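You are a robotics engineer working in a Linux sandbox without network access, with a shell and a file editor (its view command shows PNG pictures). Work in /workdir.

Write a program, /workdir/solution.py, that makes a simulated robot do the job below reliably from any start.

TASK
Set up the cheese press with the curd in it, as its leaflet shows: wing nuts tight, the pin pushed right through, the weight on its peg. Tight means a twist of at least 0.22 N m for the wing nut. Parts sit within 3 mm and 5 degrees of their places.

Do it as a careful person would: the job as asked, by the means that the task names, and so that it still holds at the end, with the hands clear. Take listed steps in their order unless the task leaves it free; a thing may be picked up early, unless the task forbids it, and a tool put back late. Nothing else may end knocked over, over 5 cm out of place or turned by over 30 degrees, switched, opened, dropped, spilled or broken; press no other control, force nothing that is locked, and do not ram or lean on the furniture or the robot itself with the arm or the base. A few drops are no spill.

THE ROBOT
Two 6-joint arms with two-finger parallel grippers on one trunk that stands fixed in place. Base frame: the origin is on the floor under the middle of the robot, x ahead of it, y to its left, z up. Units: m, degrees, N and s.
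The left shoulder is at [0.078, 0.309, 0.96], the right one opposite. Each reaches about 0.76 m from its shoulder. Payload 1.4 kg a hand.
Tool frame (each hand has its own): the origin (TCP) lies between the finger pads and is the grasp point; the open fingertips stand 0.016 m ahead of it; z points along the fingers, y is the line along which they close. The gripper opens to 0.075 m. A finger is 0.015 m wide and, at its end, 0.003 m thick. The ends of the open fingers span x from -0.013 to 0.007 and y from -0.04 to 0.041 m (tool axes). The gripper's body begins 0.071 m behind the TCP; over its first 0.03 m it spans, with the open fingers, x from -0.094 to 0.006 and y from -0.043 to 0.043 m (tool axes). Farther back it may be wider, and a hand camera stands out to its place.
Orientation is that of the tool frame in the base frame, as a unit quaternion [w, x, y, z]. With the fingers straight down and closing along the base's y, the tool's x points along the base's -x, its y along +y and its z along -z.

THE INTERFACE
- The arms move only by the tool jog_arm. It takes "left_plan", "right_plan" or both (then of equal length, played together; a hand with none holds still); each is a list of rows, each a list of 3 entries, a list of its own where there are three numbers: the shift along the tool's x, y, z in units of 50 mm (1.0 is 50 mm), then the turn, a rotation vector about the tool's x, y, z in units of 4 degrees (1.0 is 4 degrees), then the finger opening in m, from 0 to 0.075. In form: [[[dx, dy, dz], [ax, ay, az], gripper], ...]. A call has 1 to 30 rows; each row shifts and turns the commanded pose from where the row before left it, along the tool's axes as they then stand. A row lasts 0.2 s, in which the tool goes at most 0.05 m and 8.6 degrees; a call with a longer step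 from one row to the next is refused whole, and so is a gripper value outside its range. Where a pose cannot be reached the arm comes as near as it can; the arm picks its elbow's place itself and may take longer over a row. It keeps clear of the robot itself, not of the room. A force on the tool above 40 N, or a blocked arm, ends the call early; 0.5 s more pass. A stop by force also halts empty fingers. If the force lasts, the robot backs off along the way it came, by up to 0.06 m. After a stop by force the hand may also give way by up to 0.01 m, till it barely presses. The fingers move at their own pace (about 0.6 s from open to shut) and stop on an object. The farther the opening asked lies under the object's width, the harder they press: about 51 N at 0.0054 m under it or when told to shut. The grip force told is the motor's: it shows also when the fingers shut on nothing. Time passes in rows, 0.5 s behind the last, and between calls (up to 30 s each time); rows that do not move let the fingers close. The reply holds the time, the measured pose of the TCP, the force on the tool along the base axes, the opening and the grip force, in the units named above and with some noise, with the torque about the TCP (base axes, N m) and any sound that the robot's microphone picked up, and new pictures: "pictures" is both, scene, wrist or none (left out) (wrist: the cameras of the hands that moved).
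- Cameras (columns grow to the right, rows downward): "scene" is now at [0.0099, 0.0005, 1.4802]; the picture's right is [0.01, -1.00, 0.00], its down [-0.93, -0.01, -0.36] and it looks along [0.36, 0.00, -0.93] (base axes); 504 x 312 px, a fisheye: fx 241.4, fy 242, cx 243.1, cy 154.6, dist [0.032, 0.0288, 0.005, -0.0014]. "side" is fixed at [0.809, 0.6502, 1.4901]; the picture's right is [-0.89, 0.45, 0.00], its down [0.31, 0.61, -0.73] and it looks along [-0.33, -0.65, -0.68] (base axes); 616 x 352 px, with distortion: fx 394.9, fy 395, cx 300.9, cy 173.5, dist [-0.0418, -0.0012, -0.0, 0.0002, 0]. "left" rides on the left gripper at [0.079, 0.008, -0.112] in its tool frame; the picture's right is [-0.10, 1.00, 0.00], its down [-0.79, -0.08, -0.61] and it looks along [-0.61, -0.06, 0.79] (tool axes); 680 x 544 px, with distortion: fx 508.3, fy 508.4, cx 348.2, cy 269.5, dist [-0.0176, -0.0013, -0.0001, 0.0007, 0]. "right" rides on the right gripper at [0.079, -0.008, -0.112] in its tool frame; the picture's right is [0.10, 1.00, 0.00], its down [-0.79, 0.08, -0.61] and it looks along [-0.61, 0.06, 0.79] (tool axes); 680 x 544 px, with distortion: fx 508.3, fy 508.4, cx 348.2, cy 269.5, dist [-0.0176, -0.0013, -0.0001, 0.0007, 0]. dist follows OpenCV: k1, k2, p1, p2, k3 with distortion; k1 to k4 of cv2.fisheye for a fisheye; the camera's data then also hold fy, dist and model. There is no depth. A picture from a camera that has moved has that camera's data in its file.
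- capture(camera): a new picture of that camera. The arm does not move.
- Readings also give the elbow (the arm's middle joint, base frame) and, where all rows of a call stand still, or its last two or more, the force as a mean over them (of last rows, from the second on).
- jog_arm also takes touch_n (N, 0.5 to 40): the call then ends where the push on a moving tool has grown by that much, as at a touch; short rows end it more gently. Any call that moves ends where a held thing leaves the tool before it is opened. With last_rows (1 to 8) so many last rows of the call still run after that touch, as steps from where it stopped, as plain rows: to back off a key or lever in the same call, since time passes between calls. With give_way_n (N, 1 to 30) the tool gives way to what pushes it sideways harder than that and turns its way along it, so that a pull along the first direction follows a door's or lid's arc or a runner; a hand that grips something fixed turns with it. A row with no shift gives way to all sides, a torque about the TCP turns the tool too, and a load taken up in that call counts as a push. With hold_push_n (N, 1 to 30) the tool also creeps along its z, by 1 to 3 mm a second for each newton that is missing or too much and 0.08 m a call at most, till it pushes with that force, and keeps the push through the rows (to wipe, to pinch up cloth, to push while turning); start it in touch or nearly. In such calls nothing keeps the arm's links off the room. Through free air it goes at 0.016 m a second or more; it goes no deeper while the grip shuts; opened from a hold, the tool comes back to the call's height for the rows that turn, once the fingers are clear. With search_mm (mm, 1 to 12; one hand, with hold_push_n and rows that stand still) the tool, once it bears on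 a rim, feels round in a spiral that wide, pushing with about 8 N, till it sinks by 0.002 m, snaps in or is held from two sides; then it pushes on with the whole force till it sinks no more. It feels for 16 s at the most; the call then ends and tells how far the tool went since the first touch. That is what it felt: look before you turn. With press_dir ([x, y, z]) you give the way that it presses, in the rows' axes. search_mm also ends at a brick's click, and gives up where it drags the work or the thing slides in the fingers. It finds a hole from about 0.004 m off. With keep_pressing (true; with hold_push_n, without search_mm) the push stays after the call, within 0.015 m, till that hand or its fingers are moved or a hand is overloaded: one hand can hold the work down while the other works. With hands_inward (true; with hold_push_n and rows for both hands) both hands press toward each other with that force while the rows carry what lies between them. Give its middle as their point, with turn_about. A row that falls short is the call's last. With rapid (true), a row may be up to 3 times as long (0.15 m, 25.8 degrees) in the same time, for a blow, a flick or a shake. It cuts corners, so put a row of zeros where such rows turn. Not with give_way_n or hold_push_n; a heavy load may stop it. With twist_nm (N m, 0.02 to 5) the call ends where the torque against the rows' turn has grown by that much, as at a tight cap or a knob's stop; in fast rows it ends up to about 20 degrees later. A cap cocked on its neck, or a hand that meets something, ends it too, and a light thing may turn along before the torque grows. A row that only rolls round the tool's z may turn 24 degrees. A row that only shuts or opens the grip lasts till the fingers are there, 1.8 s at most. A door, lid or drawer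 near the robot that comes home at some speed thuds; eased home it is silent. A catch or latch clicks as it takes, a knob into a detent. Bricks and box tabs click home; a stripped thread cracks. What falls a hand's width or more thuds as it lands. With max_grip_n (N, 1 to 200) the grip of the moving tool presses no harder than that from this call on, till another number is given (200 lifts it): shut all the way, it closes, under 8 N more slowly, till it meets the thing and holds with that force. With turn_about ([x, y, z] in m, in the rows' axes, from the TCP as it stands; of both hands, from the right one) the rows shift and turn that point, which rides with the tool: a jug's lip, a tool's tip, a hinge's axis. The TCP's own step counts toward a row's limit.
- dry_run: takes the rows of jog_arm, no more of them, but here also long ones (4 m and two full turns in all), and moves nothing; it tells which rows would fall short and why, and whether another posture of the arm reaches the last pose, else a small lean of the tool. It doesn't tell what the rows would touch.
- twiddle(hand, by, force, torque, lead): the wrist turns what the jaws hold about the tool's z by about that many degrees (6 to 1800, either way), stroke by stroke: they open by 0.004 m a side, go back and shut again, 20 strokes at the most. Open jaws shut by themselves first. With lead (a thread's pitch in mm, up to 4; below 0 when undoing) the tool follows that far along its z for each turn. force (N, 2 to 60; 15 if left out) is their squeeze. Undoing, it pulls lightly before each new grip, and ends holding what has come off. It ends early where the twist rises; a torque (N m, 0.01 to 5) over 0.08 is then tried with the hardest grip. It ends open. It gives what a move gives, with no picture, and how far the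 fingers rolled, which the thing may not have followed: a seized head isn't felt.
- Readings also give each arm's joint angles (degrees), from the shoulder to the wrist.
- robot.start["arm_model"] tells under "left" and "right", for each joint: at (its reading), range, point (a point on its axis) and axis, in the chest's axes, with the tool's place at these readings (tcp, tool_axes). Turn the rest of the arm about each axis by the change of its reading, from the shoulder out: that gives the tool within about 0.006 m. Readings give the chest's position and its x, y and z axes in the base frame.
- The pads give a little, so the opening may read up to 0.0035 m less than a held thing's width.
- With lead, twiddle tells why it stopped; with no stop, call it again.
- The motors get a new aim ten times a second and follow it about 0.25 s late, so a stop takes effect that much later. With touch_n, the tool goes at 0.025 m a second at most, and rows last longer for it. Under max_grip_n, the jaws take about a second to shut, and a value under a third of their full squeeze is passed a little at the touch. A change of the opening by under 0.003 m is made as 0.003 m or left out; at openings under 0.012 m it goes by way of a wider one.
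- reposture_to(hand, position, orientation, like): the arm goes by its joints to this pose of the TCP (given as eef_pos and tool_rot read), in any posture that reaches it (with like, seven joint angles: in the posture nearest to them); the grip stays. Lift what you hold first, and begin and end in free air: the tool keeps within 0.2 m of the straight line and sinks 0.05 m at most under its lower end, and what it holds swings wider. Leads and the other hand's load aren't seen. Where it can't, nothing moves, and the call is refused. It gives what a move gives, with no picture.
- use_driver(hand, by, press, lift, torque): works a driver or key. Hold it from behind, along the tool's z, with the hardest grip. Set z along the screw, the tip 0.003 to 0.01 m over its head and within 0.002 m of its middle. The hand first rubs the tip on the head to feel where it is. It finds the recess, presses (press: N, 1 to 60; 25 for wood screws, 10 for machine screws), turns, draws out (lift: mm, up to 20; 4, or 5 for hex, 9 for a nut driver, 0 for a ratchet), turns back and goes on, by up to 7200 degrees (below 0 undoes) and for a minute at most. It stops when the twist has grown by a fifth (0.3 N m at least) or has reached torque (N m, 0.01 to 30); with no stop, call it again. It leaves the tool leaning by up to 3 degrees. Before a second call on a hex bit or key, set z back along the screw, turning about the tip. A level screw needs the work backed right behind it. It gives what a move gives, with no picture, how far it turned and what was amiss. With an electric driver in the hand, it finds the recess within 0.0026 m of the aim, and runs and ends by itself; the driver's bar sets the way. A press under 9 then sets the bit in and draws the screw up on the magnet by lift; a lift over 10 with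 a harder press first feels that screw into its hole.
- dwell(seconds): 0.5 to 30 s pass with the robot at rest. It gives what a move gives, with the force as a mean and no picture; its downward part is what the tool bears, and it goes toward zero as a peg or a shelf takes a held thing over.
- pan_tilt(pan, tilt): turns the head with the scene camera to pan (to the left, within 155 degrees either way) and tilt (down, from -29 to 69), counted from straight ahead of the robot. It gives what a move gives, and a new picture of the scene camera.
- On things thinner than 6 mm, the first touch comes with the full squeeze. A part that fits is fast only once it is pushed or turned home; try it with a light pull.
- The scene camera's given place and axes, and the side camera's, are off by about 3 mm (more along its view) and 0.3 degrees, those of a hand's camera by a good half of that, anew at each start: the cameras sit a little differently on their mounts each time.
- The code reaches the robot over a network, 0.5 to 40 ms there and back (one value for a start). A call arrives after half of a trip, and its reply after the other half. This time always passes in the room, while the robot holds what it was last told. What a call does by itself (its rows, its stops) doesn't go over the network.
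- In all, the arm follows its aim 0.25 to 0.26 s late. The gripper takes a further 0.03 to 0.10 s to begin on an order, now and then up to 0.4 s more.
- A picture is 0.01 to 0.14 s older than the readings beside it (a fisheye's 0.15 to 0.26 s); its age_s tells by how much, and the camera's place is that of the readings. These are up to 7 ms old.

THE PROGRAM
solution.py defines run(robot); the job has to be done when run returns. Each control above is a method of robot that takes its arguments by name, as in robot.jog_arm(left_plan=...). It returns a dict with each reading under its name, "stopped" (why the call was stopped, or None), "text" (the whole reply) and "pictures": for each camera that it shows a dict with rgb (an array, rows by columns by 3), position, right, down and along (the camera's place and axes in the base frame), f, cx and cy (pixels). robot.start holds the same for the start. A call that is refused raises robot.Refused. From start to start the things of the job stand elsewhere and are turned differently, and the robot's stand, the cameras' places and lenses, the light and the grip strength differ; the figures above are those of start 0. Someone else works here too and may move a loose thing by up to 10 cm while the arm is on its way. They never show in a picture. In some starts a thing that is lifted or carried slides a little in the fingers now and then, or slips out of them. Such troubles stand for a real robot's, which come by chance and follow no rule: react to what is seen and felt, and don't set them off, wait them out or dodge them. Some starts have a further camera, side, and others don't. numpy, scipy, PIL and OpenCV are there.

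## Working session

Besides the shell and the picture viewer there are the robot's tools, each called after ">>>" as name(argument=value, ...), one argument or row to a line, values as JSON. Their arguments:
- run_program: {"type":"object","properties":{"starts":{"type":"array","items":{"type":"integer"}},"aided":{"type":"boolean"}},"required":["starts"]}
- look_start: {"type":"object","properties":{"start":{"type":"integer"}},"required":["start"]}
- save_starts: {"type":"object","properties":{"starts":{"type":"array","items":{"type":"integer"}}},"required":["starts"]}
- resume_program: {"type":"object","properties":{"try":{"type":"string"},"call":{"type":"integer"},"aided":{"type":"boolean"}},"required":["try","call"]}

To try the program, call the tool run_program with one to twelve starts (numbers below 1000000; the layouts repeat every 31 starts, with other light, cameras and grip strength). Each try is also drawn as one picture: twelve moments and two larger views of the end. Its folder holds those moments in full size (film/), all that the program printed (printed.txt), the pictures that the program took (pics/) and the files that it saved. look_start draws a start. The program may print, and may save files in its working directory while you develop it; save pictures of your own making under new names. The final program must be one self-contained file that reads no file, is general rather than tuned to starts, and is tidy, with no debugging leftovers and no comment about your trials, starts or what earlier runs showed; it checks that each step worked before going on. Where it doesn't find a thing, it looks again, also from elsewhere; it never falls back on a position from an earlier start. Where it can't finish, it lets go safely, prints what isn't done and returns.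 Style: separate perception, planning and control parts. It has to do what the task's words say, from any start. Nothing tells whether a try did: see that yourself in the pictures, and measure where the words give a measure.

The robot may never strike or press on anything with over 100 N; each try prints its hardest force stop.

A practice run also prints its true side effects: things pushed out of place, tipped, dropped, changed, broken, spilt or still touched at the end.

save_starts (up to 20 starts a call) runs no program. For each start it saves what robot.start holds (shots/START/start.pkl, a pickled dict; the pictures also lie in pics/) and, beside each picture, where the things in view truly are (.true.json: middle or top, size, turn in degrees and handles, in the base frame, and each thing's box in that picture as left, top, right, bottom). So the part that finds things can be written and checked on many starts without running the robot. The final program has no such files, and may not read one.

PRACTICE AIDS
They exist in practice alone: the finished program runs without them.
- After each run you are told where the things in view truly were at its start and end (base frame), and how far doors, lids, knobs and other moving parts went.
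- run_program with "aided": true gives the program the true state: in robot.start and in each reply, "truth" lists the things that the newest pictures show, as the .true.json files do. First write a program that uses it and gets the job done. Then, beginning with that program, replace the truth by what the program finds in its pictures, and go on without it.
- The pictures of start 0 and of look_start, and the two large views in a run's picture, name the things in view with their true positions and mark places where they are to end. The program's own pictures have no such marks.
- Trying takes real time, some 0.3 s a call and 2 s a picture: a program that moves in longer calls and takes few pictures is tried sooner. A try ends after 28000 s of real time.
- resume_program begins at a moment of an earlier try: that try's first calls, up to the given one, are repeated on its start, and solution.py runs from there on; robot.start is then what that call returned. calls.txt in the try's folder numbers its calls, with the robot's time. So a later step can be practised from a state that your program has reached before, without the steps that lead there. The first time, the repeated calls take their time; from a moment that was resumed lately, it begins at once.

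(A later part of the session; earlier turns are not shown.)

```bash
cd /workdir && cat src/50_space.py src/52_moves.py
```

```text
# ======================================================================================
# Planning
# ======================================================================================

class Space:
    """The room as one arm has to keep clear of it.

    The table and the things that are seen from close by may be come nearer to: gaps to them count
    threefold. The other arm may be given further postures that it is going to take.
    """

    FAR = 0.04

    def __init__(self, scene, hand, postures, without=(), close=(), later=()):
        self.scene, self.limb, self.nearer = scene, postures[hand].limb, 3 if close else 1
        self.chain = self.limb.chain
        other = postures[other_than(hand)]
        joints = np.array([other.joints(), *later])
        self.other_knots = other.limb.chain.knots(joints).reshape(-1, 3)
        self.bodies = [(t.shape, t.pose(postures), self.nearer if t in close or t.kind in FLAT else 1)
                       for t in scene.things if t.parent != hand and t not in without]

    def distance(self, points):
        """How far the points are from everything, up to FAR."""
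        flat = points.reshape(-1, 3)
        gaps = np.minimum(self.scene.room_distance(flat, self.nearer), self.FAR)
        low, high = flat.min(axis=0) - self.FAR, flat.max(axis=0) + self.FAR
        for shape, pose, factor in self.bodies:
            corners, far = carry(pose, shape.corners), self.FAR / factor
            first, last = corners.min(axis=0), corners.max(axis=0)
            if np.all(first < high) and np.all(last > low):
                near = np.flatnonzero(np.all((flat > first - far) & (flat < last + far), axis=1))
                gaps[near] = np.minimum(gaps[near], factor * shape.distance(carry(inverse(pose), flat[near])))
        return gaps.reshape(points.shape[:-1])

    def arm_room(self, joints):
        """Room round the forearm and wrist; the other arm is given a wide berth."""
        centres, radii = self.chain.balls(joints)
        apart = norm(self.chain.knots(joints)[..., None, :] - self.other_knots).min(axis=(-1, -2)) - 0.135
        beside = np.min(self.scene.room_distance(centres) - radii, axis=-1)
        return np.minimum(apart, beside)

    def rod_room(self, tools):
        """Room between the palm and the rods, which are thin enough to pass between its probes."""
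        rods = grid(RODS, [0], np.linspace(DECK, ROD_TOP - 4, 12)) * MM
        return np.min([factor * (PALM.distance(carry(inverse(tools) @ pose, rods)).min(axis=-1) - 0.004)
                       for shape, pose, factor in self.bodies if shape is SHAPES["base"]] + [np.ones(len(tools))], 0)

    def room(self, joints, probes):
        """The least gap at each posture; probes are points of the hand and its load in the tool frame."""
        gaps = [np.zeros(0)]
        for batch in np.array_split(joints, 1 + len(joints) * len(probes) // 60000) if len(joints) else ():
            tools = self.chain.tool(batch)
            gaps.append(np.min([self.distance(carry(tools, probes)).min(axis=-1), self.rod_room(tools),
                                self.arm_room(batch)], axis=0))
        return np.concatenate(gaps)

    def sweep(self, first, last):
        """Postures about a centimetre apart on the straight line between two."""
        travel = np.abs(last - first) @ [0.5, 0.5, 0.4, 0.25, 0.2, 0.13]
        return np.linspace(first, last, int(travel / 0.015) + 2)

    def route(self, first, last, probes, margin=0.018):
        """Postures to pass on a free way between two, or None."""
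        ends = self.chain.tool(np.array([first, last]))
        spare = self.room(np.array([first, last]), probes) - 2 * MM

        def free(stops):
            path = np.vstack([self.sweep(a, b) for a, b in zip(stops, stops[1:])])
            tools = self.chain.tool(path)
            away = norm(tools[:, None, :3, 3] - ends[:, :3, 3])
            return np.all(self.room(path, probes) > np.minimum(margin, np.min(spare + 0.2 * away, axis=1)))

        def raised(joints, tool):
            """The posture itself, and ones with the hand higher up and drawn in."""
            inward = unit((self.chain.foot - tool[:3, 3]) * [1, 1, 0])
            moves = [shift(Z * up + inward * back) @ turn(np.cross(Z, inward) * swing * DEG, tool[:3, 3]) @ tool
                     for up, back, swing in ((0.05, 0, 0), (0.1, 0.03, 0), (0.1, 0, 20), (0.17, 0.06, 15),
                                             (0.24, 0.08, 30))]
            higher = self.chain.solve(np.array(moves))
            return [[]] + [[q] for q in higher[self.chain.spare(higher) > 2 * DEG]]

        ways = [[first, *up, *down, last] for up in raised(first, ends[0]) for down in raised(last, ends[1])]
        ways.sort(key=lambda stops: sum(len(self.sweep(a, b)) for a, b in zip(stops, stops[1:])))
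        hubs = [np.r_[q[0], np.array([15, 75, 55, 90]) * DEG, q[5]] for q in (first, last)]
        ways += [[first, *up, *hubs, *down, last]
                 for up in raised(first, ends[0])[:3] for down in raised(last, ends[1])[:3]]
        return next((stops[1:] for stops in ways if free(stops)), None)


def hand_probes(gap, load=None):
    """Points on the hand, and on the thing that it holds, in the tool frame."""
    (palm, _), *fingers = hand_bodies(np.eye(4), gap)
    points = [thinned(palm.sparse, 0.022)] + [carry(pose, shape.sparse) for shape, pose in fingers]
    points += [carry(pose, shape.edges[shape.edges[:, 0, 2] > -0.015, 0]) for shape, pose in fingers]
    return np.vstack(points + ([carry(load.local(), load.shape.sparse)] if load else []))


def effort(first, last):
    return np.abs(last - first) @ [1, 1, 1, 0.7, 0.7, 0.5]


def aimed_postures(limb, targets, distances, rng, wide=0.15):
    """Reachable postures whose hand camera looks at the targets from these distances."""
    count, chain = len(targets), limb.chain
    bearing = np.arctan2(*(targets - chain.foot)[:, 1::-1].T)
    yaw, pitch, lean = rng.uniform([-110, -30, -35], [110, 45, 35], (count, 3)).T * DEG
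    axes = tool_axes(bearing + yaw, pitch, lean)
    mount = limb.camera.local()
    rays = unit(rng.uniform([-wide, -0.42, 1], [wide, -0.1, 1], (count, 3)))
    offsets = mount[:3, 3] + distances[:, None] * spin(mount, rays)
    joints = chain.solve(pose_of(axes, targets - (axes @ offsets[..., None])[..., 0]))
    radius = norm((chain.tool(np.nan_to_num(joints))[:, :3, 3] - chain.foot)[:, :2])
    return joints[(chain.spare(joints) > 7 * DEG) & (radius > 0.25) & (np.abs(joints[:, 0]) < 75 * DEG)]


def sight(limb, lens, joints, points):
    """How well the open hand's camera shows each point from each posture, 0 to 1, and from where."""
    tools = limb.chain.tool(joints)
    cameras = tools @ limb.camera.local()
    local = carry(inverse(cameras), points)
    pixels = lens.project(local)
    mask = lens.covered([(shape, inverse(limb.camera.local()) @ pose)
                         for shape, pose in hand_bodies(np.eye(4), WIDE_OPEN)], 12)
    shown = lens.shows(pixels, 25) & (sample(mask, pixels, cv2.INTER_NEAREST) == 0)
    return shown * np.minimum(1, (0.33 / norm(local)) ** 2), unit(cameras[:, None, :3, 3] - points)


def survey_postures(space, lens, cells, start, count, rng):
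    """Postures whose pictures together show the cells, from more than one side."""
    targets = cells[rng.integers(len(cells), size=4000)]
    joints = aimed_postures(space.limb, targets, rng.uniform(0.3, 0.48, len(targets)), rng)[:500]
    joints = joints[space.room(joints, hand_probes(WIDE_OPEN)) > 0.025]
    quality, ways = sight(space.limb, lens, joints, cells)
    quality = quality * np.clip(1.5 * ways[..., 2], 0, 1)
    chosen, want = [], np.ones(quality.shape)
    for _ in range(count):
        best = np.argmax(np.sum(quality * want, axis=1))
        alike = np.exp(-(angle_between(ways, ways[best]) / (20 * DEG)) ** 2)
        want *= 1 - np.sqrt(quality[best]) * (0.6 + 0.35 * alike)
        chosen.append(joints[best])
    ordered = [start]
    while chosen:
        ordered.append(chosen.pop(int(np.argmin(effort(ordered[-1], np.array(chosen))))))
    return ordered[1:]



def viewpoints(space, lens, points, screens, eyes, rng, distances=(0.22, 0.33)):
    """Postures that show the points past the screens, the best first; they look across the eyes' way."""
    middle, count = points.mean(axis=0), 4000
    joints = aimed_postures(space.limb, np.tile(middle, (count, 1)), rng.uniform(*distances, count), rng, 0.45)
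    joints = joints[space.arm_room(joints) > 0.03][:500]
    if not len(joints):
        return joints
    quality, ways = sight(space.limb, lens, joints, points)
    places = (space.chain.tool(joints) @ space.limb.camera.local())[:, :3, 3]
    merit = np.clip(4 * ways[:, 0, 2], 0, 1) / norm(places - middle) ** 0.7
    for eye in eyes:
        merit *= np.minimum(np.sin(angle_between(places - middle, eye - middle)), 0.93) + 0.05
    best = np.argsort(-merit * quality.mean(axis=1))[:300]
    best = best[space.room(joints[best], hand_probes(WIDE_OPEN)) > 0.03][:50]
    shown = [np.mean(quality[i] * in_sight(points, places[i], screens, 2 * MM)) for i in best]
    return joints[best[np.argsort(-merit[best] * np.square(shown))]]


class Pinch:
    """A way to take a part, in millimetres: where, along which line the fingers close, how wide it
    is there, and how far the fingertips pass that place. The hand may come from any side of that
    line. A skewed pinch comes turned about the part's length, and rolls the part straight."""

    def __init__(self, point, closing, width, bite, cost=0, margin=9, skew=0, exact=True):
        self.point, self.width, self.cost, self.exact = np.array(point) * MM, width * MM, cost, exact
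        self.opening = min(WIDE_OPEN, (width + 2 * margin) * MM)
        self.closing = unit(closing)
        first = unit(np.cross(closing, X if abs(closing[2]) else Z))
        ways = rotation(self.closing * np.arange(0, 360, 15)[:, None] * DEG) @ first
        axes = np.array([np.c_[np.cross(y, z), y, z] for y in both(self.closing) for z in ways])
        self.holds = pose_of(axes, self.point + axes[..., 2] * (bite * MM - FINGERTIP))
        self.takes = turn(X * skew * DEG, self.point) @ self.holds


def skewed(point, closing, width, bite):
    return [Pinch(point, closing, width, bite, 3 + abs(skew) / 10, 9, skew, False) for skew in (-38, -20, 20, 38)]


PINCHES = {
    "base": [Pinch((0, 0, z), Y, 8, 13, z / 12, 12) for z in (60, 80, 95, 110)],
    "dish": [Pinch((48.7, 0, 13), X, 3, 6, margin=6)],
    "mould": [Pinch((0, 0, 38), Y, 67, 10), Pinch((31.7, 0, 44), X, 4, 8, 4)],
    "curd": [Pinch((0, 0, 32), Y, 54, 5), Pinch((0, 0, 20), Y, 54, 8, 4, exact=False)],
    "follower": [Pinch((0, 0, 21), Y, 28, 6), Pinch((0, 0, 7), Y, 58, 4, 4, 7, exact=False)],
    "pillar": [Pinch((0, 0, 72), Y, 26, 9), Pinch((0, 0, 55), Y, 26, 8, 1, 6)],
    "bridge": [Pinch((x, 0, 10), Y, 38, 6, abs(x + 5) / 30) for x in (-45, -5, 25)]
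    + [Pinch((PIVOT[0], 0, 48), Y, 31, 10, 1), Pinch((10, 0, 8), Z, 16, 8, 2, exact=False)]
    + [Pinch((PIVOT[0], y, 48), X, 22, 8, 2) for y in both(11.5)],
    "nut": [Pinch((0, 0, 7), rotation(Z * yaw * DEG) @ Y, 17, 4.5, abs(yaw) / 20) for yaw in (0, -25, 25)]
    + [Pinch((0, 0, 13), X, 37, 5, 4, exact=False), Pinch((0, 0, 5.5), Z, 11, 5, 3, 6, exact=False)],
    "plunger": [Pinch((0, 0, 51), Y, 22, 6.5), Pinch((0, 0, 51), Y, 22, 5, 1.5, 5)],
    "lever": [Pinch((x, 0, 13), Y, 14, 8, abs(x - 10) / 40) for x in (-30, 10, 50)]
    + [Pinch((x, 0, 11), Z, 22, 4.5, 2, exact=False) for x in (-40, 0, 40)]
    + [Pinch((LEVER_PEG, 0, 31), X, 8, 6, 4, exact=False)]
    + skewed((0, 0, 14), Y, 14, 5) + skewed((0, 0, 11), Z, 22, 2),
    "pin": [Pinch((0, 0, 10), Y, 16, 5.5), Pinch((0, 0, 10), X, 18.6, 5.5, 0.5)],
    "weight": [Pinch((0, 0, 16), Y, 44, 9), Pinch((0, 0, 16), Y, 44, 8, 1.5, 5)],
}
SQUEEZE = {"base": 20, "mould": 13, "curd": 4.8, "weight": 45}
BURDEN = {"weight": 3.2, "curd": 0.9, "dish": 1, "bridge": 1, "mould": 0.6, "lever": 0.5}
BACK = 0.045
FIRM_TWIST = 0.46
ON_THREAD = spread_of([0.3, 0.3, 1], [0.5, 0.5, 12])


class Seat:
    """Where a part belongs on another, in millimetres.

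    The part comes from the way and is this deep in its fit when it sits; one stroke takes it in by its
    entry. A snug fit has none, and is felt for. The foci are what has to meet the fit. A drop is a
    height from which the part may be let go.
    """

    def __init__(self, kind, host, place, depth, entry=0, foci=((0, 0, 0),), way=Z, drops=(0,)):
        self.kind, self.host, self.way, self.depth = kind, host, way, depth * MM
        self.snug, self.entry = not entry, (entry or 0.7) * MM
        self.pose = pose_of(rotation(align(Z, way)), np.array(place) * MM)
        self.foci, self.drops = np.array(foci) * MM, np.array(drops) * MM
        self.turns = symmetries("dish" if kind in ROUND + ("nut", "pin") else kind)
        self.thing = None


def seats():
    """The leaflet's steps in their order."""
    bridge, nut, lever = BRIDGE_TOP - 16, BRIDGE_TOP + THREAD, np.subtract(PIVOT, LEVER_HOLE)
    return [Seat("dish", "base", (PRESS_AXIS, 0, DECK), 7, 7.5),
            Seat("mould", "dish", (0, 0, 4), 4, 4.5),
            Seat("curd", "mould", (0, 0, 3), 49, 27, drops=(22, 26, 30)),
            Seat("follower", "mould", (0, 0, 43), 9, 9.5),
            *[Seat("pillar", "base", (x, 0, DECK), ROD_TOP - DECK) for x in RODS],
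            Seat("bridge", "base", (PRESS_AXIS, 0, bridge), ROD_TOP - bridge, foci=grid(both(ROD_SPAN), [0], [0])),
            *[Seat("nut", "base", (x, 0, nut), ROD_TOP - nut) for x in RODS],
            Seat("plunger", "bridge", (0, 0, -19), 35),
            Seat("lever", "bridge", (lever[0], 0, lever[1]), 22, foci=[(LEVER_HOLE[0], 0, 0)]),
            Seat("pin", "bridge", (PIVOT[0], -15.5, PIVOT[1]), 37, foci=[(0, 0, -37)], way=-Y),
            Seat("weight", "lever", (LEVER_PEG, 0, 22), 16)]


def tool_costs(space, stations, gap):
    """How awkward each run of tool poses is; infinite where it is out of reach or blocked.

    The first two poses of a run are checked for room, with the fingers this far apart.
    """
    costs = np.full(stations.shape[:-3], np.inf)
    index = np.nonzero(stations[..., 0, 2, 2] < 0.15)
    joints = space.chain.solve(stations[index])
    spare = space.chain.spare(joints).min(axis=1)
    radius = norm((stations[index][:, 0, :3, 3] - space.chain.foot)[:, :2])
    keep = (spare > 3 * DEG) & (radius > 0.2) & (np.abs(joints[:, 0, 0]) < 85 * DEG)
    index, joints, spare = tuple(i[keep] for i in index), joints[keep], spare[keep]
    room = space.room(joints[:, 0], hand_probes(gap))
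    room[room > 3 * MM] = np.minimum(room[room > 3 * MM], space.room(joints[room > 3 * MM, 1], hand_probes(gap)))
    tilt = angle_between(stations[index][:, 0, :3, 2], -Z)
    costs[index] = (np.interp(spare / DEG, [3, 10, 25], [4, 1, 0]) + (tilt / (50 * DEG)) ** 2
                    + ((joints[:, 0, 4] - 90 * DEG) / (45 * DEG)) ** 2 + (joints[:, 0, 5] / (140 * DEG)) ** 2
                    + np.where(room > 3 * MM, np.interp(room / MM, [3, 7, 15], [5, 2, 0]), np.inf))
    return costs


def pick_costs(space, poses, takes, opening):
    """A table by take and by pose of the part."""
    tools = poses @ takes[:, None]
    return tool_costs(space, np.stack([tools, tools @ shift(-Z * BACK), shift(Z * BACK) @ tools], axis=2), opening)


def place_costs(space, goals, holds, width, stroke):
    """A table by hold and by goal; the part comes in over the stroke."""
    tools = goals @ holds[:, None]
    stations = np.stack([tools, shift(stroke) @ tools, tools @ shift(-Z * 0.035)], axis=2)
    return tool_costs(space, stations, min(WIDE_OPEN, width + 0.01))


class Goal:
    """The poses in which a part may be put down, what each costs, and the stroke that leads there."""

    def __init__(self, poses, stroke, costs=0, exact=False):
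        self.poses, self.stroke, self.costs, self.exact = poses, stroke, costs, exact

    def table(self, space, holds, width):
        return place_costs(space, self.poses, holds, width, self.stroke) + self.costs


def goal_of(seat, host_pose):
    way = spin(host_pose, seat.way)
    poses = shift(way * seat.drops[:, None])[:, None] @ host_pose @ seat.pose @ seat.turns
    return Goal(poses.reshape(-1, 4, 4), way * (seat.depth + 0.015 - seat.drops[0]),
                np.repeat(seat.drops / 0.008, len(seat.turns)), exact=True)


class Docking:
    """A held part on its way into its seat; its lift is how far it still has to go."""

    def __init__(self, space, thing, host, seat, width):
        self.thing, self.host, self.seat = thing, host, seat
        goal = goal_of(seat, host.pose())
        costs = goal.table(space, inverse(thing.local())[None], width)[0]
        if costs.min() == np.inf:
            raise Trouble(f"the {thing.kind} does not reach its place as it is held")
        drop, turned = divmod(np.argmin(costs), len(seat.turns))
        self.home, self.drop, self.eyes = seat.pose @ seat.turns[turned], seat.drops[drop], [thing.parent]

    def way(self):
        """The direction out of the seat."""
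        return spin(self.host.pose(), self.seat.way)

    def pose(self, lift):
        return self.host.pose() @ shift(self.seat.way * lift) @ self.home

    def tool(self, lift):
        return self.pose(lift) @ inverse(self.thing.local())

    def errors(self, postures):
        """The part's lift, how far it is off to the side, and its tilt."""
        pose = inverse(self.host.pose()) @ self.thing.pose(postures)
        offsets = carry(pose, self.seat.foci) - carry(self.home, self.seat.foci)
        lifts = offsets @ self.seat.way
        return lifts.mean(), norm(offsets - np.outer(lifts, self.seat.way)).max(), angle_between(pose[:3, 2], self.home[:3, 2])

    def settle(self, postures):
        """The part is let go: it stays where it is held, but straight and down on its seat."""
        offset = carry(inverse(self.host.pose()) @ self.thing.pose(postures), self.seat.foci).mean(axis=0)
        offset -= carry(self.home, self.seat.foci).mean(axis=0)
        offset -= self.seat.way * (offset @ self.seat.way)
        spread = ON_THREAD if self.thing.kind == "nut" else spread_of([1.2, 1.2, 0.7], 0.7)
        self.thing.assume(shift(offset * 0.5) @ self.home, spread, self.host)

    def sights(self, others):
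        """Places just off the part and off the others, where they are about to meet."""
        bodies = [[(self.thing.shape, self.pose(self.seat.depth))], [(t.shape, t.pose()) for t in others]]
        found = []
        for own, facing in (bodies, bodies[::-1]):
            points = np.vstack([carry(pose, shape.skin[:, 0] + 0.003 * shape.skin[:, 1]) for shape, pose in own])
            foci = carry(self.pose(self.seat.depth), self.seat.foci)
            gaps = np.min([shape.distance(carry(inverse(pose), points)) for shape, pose in facing], axis=0)
            found.append(points[np.argsort(gaps + 0.3 * norm(points[:, None] - foci).min(axis=1))[:80:2]])
        return np.vstack(found)


class Take:
    """A hand's pinch on a part: the tool's pose in the part's axes as it comes, and as it holds."""

    def __init__(self, cost, hand=None, pinch=None, take=None, hold=None):
        self.cost, self.hand, self.pinch, self.take, self.hold = cost, hand, pinch, take, hold

    def attach(self, thing, tool, gap):
        """The fingers have shut on the part: they centre it, turn it to their pads, and squash the curd."""
        pose = inverse(tool) @ thing.pose()
        pose = turn(align(spin(pose @ self.hold, Y), Y), carry(pose, self.take[:3, 3])) @ pose
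        pose = shift(-Y * carry(pose, self.hold[:3, 3])[1]) @ pose
        if thing.kind == "curd":
            pose = pose @ turn(align(Y, self.hold[:3, 1]))
        thing.assume(pose, spread_of([2.5, 1, 2.5], [1.5, 5, 2]), self.hand, inverse(pose)[:3, 3])
        thing.shape = squashed_curd(gap) if thing.kind == "curd" else thing.shape


class Mover:
    """Chooses the hand and the pinch that bring a part to a goal, by way of the table if need be."""

    def __init__(self, scene, postures, thing):
        self.scene, self.postures, self.thing, self.kind = scene, postures, thing, thing.kind
        self.turns, self.placings = symmetries(thing.kind), {}

    def placing(self, hand, pinch, goal):
        """The cost of the best way to the goal for each hold."""
        if (hand, pinch, goal) not in self.placings:
            space = Space(self.scene, hand, self.postures, [self.thing], self.scene.press())
            costs = goal.table(space, pinch.holds, pinch.width).min(axis=1)
            if self.kind == "nut" and goal.exact:
                costs += np.where(pinch.holds[:, 2, 2] < -0.95, 8 * abs(1 + pinch.holds[:, 2, 2]) ** 0.5, np.inf)
            self.placings[hand, pinch, goal] = costs
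        return self.placings[hand, pinch, goal]

    def take(self, pose, goal, hands=HANDS):
        """The best take of the part at a pose that brings it to the goal."""
        best, stand_in = Take(np.inf), Thing(self.kind, pose, FREE)
        for hand in hands:
            space = Space(self.scene, hand, self.postures, [self.thing], [stand_in])
            space.bodies.append((stand_in.shape, pose, space.nearer))
            if norm((stand_in.middle() - space.chain.foot)[:2]) > 0.72 + stand_in.shape.reach:
                continue
            for pinch in PINCHES[self.kind]:
                if pinch.cost >= best.cost or goal.exact and not pinch.exact:
                    continue
                placing = pinch.cost + self.placing(hand, pinch, goal)
                worth = np.flatnonzero(placing < best.cost)
                costs = pick_costs(space, pose @ self.turns, pinch.takes[worth], pinch.opening) + placing[worth, None]
                if costs.size and costs.min() < best.cost:
                    row, column = np.unravel_index(np.argmin(costs), costs.shape)
                    best = Take(costs.min(), hand, pinch, *(self.turns[column] @ tools[worth[row]]
                                                            for tools in (pinch.takes, pinch.holds)))
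        return best

    def stages(self, count, keep_clear=()):
        """Goals on free and level places, within easy reach."""
        scene, shape, rng = self.scene, self.thing.shape, self.scene.rng
        space, found = Space(scene, "left", self.postures, [self.thing, *scene.all("board")]), []
        space.bodies += [(*body, 1) for body in keep_clear]
        rests = [resting(self.kind, down) for down in RESTS[self.kind][:1 + (self.kind in ("plunger", "pillar"))]]
        for place in rng.permutation(scene.cells(0.02)):
            reach = min(norm(place - limb.chain.foot[:2]) for limb in scene.limbs.values())
            pose = shift([*place, scene.ground(place[None])[0]]) @ turn(Z * rng.uniform(0, 2 * np.pi))
            pose = pose @ rests[rng.integers(len(rests))]
            points = carry(pose, shape.sparse)
            rim = (points[:, None, :2] + grid(*[both(0.012)] * 2)).reshape(-1, 2)
            if 0.27 < reach < 0.47 and rim[:, 0].min() > scene.table.near + 0.03 and np.ptp(scene.ground(rim)) == 0:
                points[:, 2] = np.maximum(points[:, 2], TABLE_TOP + 0.03)
                if space.distance(points).min() > 0.029 and scene.ground(rim)[0] < TABLE_TOP + 0.02:
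                    found.append(Goal(pose @ self.turns[::3 if self.kind in ROUND else 1], Z * 0.03))
            if len(found) == count:
                break
        return found

    def plan(self, goal):
        """The first take, and the stage to which it goes if it cannot go straight to the goal."""
        pose = self.thing.pose()
        best, cost = (self.take(pose, goal), None), np.inf
        if best[0].cost < 11:
            return best
        cost = best[0].cost
        for number, stage in enumerate(self.stages(40)):
            if number > 8 and cost < 25:
                break
            first = self.take(pose, stage)
            total = first.cost + 3 + (min(self.take(stage.poses[0], goal).cost, 40) if first.cost < cost else 0)
            if total < cost:
                best, cost = (first, stage), total
        if not best[0].hand:
            raise Trouble(f"no hand can take the {self.kind}")
        return best


class Turning:
    """Half turns of a nut on its rod: the hand, its hold, and the nut's yaw on the base at which they end."""

    YAWS = -np.arange(24) * 15 * DEG

    def __init__(self, scene, postures, base_pose, seat, nut=None):
        self.cost, self.pinch = np.inf, PINCHES["nut"][0]
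        holds = self.pinch.holds[(self.pinch.holds[:, 2, 2] < -0.8) & (self.pinch.holds[:, 1, 1] > 0)]
        tools = base_pose @ seat.pose @ turn(Z * self.YAWS[:, None]) @ holds[:, None]
        stations = np.stack([tools, tools @ shift(-Z * BACK)], axis=2)
        for hand in HANDS:
            costs = tool_costs(Space(scene, hand, postures, [nut], scene.press()), stations, self.pinch.opening)
            arcs = np.max([np.roll(costs, steps, axis=1) for steps in range(13)], axis=0)
            if arcs.min() < self.cost:
                row, column = np.unravel_index(np.argmin(arcs), arcs.shape)
                self.cost, self.hand, self.hold, self.end = arcs.min(), hand, holds[row], self.YAWS[column]

    def take(self, nut):
        """The take that begins the next stroke, and the angle from there to the stroke's end."""
        yaw = np.arctan2(*nut.local()[1::-1, 0]) - self.end
        angle = (yaw - 20 * DEG) % np.pi + 20 * DEG
        hold = turn(Z * (min(angle, np.pi) - yaw)) @ self.hold
        return Take(self.cost, self.hand, self.pinch, hold, hold), min(angle, np.pi)


def rod_tops(base):
    return carry(base, np.array([(x, 0, ROD_TOP) for x in RODS]) * MM)


class Drag:
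    """Pulls at a rod that bring the base to where the hands can turn the nuts."""

    GYRATION = 0.13

    def __init__(self, scene, base):
        self.scene, self.base = scene, base
        rim = base.shape.edges[:, 0]
        self.rim = thinned(rim[rim[:, 2] < MM], 0.015) + Z * 0.006
        self.feet = np.array([limb.chain.foot[:2] for limb in scene.limbs.values()])

    def costs(self, poses):
        """How poorly the base stands at each pose: its rods out of reach, its weight near the edge."""
        reach = norm(rod_tops(poses)[..., None, :2] - self.feet).min(axis=-1)
        loads = carry(poses, np.array([(0, 0, 0), (0.06, 0, 0), (PRESS_AXIS * MM - 0.02, 0, 0)]))[..., 0].min(axis=-1)
        return (np.sum(np.maximum(reach - 0.42, 0) ** 2, axis=-1) / 0.03 ** 2
                + (np.maximum(self.scene.table.near + 0.06 - loads, 0) / 0.012) ** 2)

    def gaps(self, poses, things):
        points = carry(poses, self.rim)
        gaps = [t.shape.distance(carry(inverse(t.pose()), points + Z * up)) for t in things for up in (0, 0.014)]
        return np.min(gaps + [self.scene.room_distance(points + Z * 0.03)], axis=(0, -1))

    def pulls(self, pose, things):
        """For both rods and many directions: rod, shift and the base's pose after each step of the pull."""
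        rods, angles = grid(np.array(RODS) * MM, np.arange(0, 360, 12) * DEG).T
        ways, poses = np.c_[np.cos(angles), np.sin(angles), 0 * rods], np.tile(pose, (len(rods), 1, 1))
        least, step, found = min(0.008, self.gaps(pose, things) - 0.5 * MM), 0.01, []
        for count in range(1, 25):
            arms = np.cross(Z, poses[:, :3, 0] * rods[:, None])
            swing = np.sum(arms * ways, axis=1) * step / (self.GYRATION ** 2 + rods ** 2)
            poses = shift(ways * step - arms * swing[:, None]) @ turn(Z * swing[:, None], poses[:, :3, 3]) @ poses
            free = (self.gaps(poses, things) > least) & (poses[:, 0, 3] > self.scene.table.near + 0.04)
            rods, ways, poses = rods[free], ways[free], poses[free]
            found += [(rod, way * step * count, after) for rod, way, after in zip(rods, ways, poses) if count > 1]
            if not free.any():
                break
        return found

    def grasp(self, postures, rod, way, after):
        """The best take of a rod for a pull."""
        best, about = Take(np.inf), shift(X * rod) @ symmetries("dish")
        for hand, pinch in itertools.product(HANDS, PINCHES["base"]):
            spaces = [Space(self.scene, hand, postures, without, [self.base]) for without in ([], [self.base])]
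            spaces[1].bodies.append((self.base.shape, after, spaces[1].nearer))
            costs = pinch.cost + pick_costs(spaces[0], self.base.pose() @ about, pinch.takes, pinch.opening)
            rows, columns = np.nonzero(costs < min(best.cost, 30))
            takes = about[columns] @ pinch.takes[rows]
            costs = costs[rows, columns] + pick_costs(spaces[1], (shift(way) @ self.base.pose())[None], takes,
                                                      pinch.opening)[:, 0]
            if costs.size and costs.min() < best.cost:
                best = Take(costs.min(), hand, pinch, *[takes[np.argmin(costs)]] * 2)
        return best

    def plan(self, things):
        """Pulls worth making, the best first, looking one pull ahead."""
        now, pulls = self.costs(self.base.pose()), self.pulls(self.base.pose(), things)
        if now < 1 or not pulls:
            return []
        costs = self.costs(np.array([after for *_, after in pulls])) + [3 * norm(way) for _, way, _ in pulls]
        if costs.min() > 1.5:
            for i in {*np.argsort(costs)[:6], *self.scene.rng.permutation(len(pulls))[:14]}:
                ahead = [after for *_, after in self.pulls(pulls[i][2], things)] + [pulls[i][2]]
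                costs[i] = min(costs[i], self.costs(np.array(ahead)).min() + 1 + 0.02 * costs[i])
        return [pulls[i] for i in np.argsort(costs)[:30] if costs[i] < now - 0.5]
```

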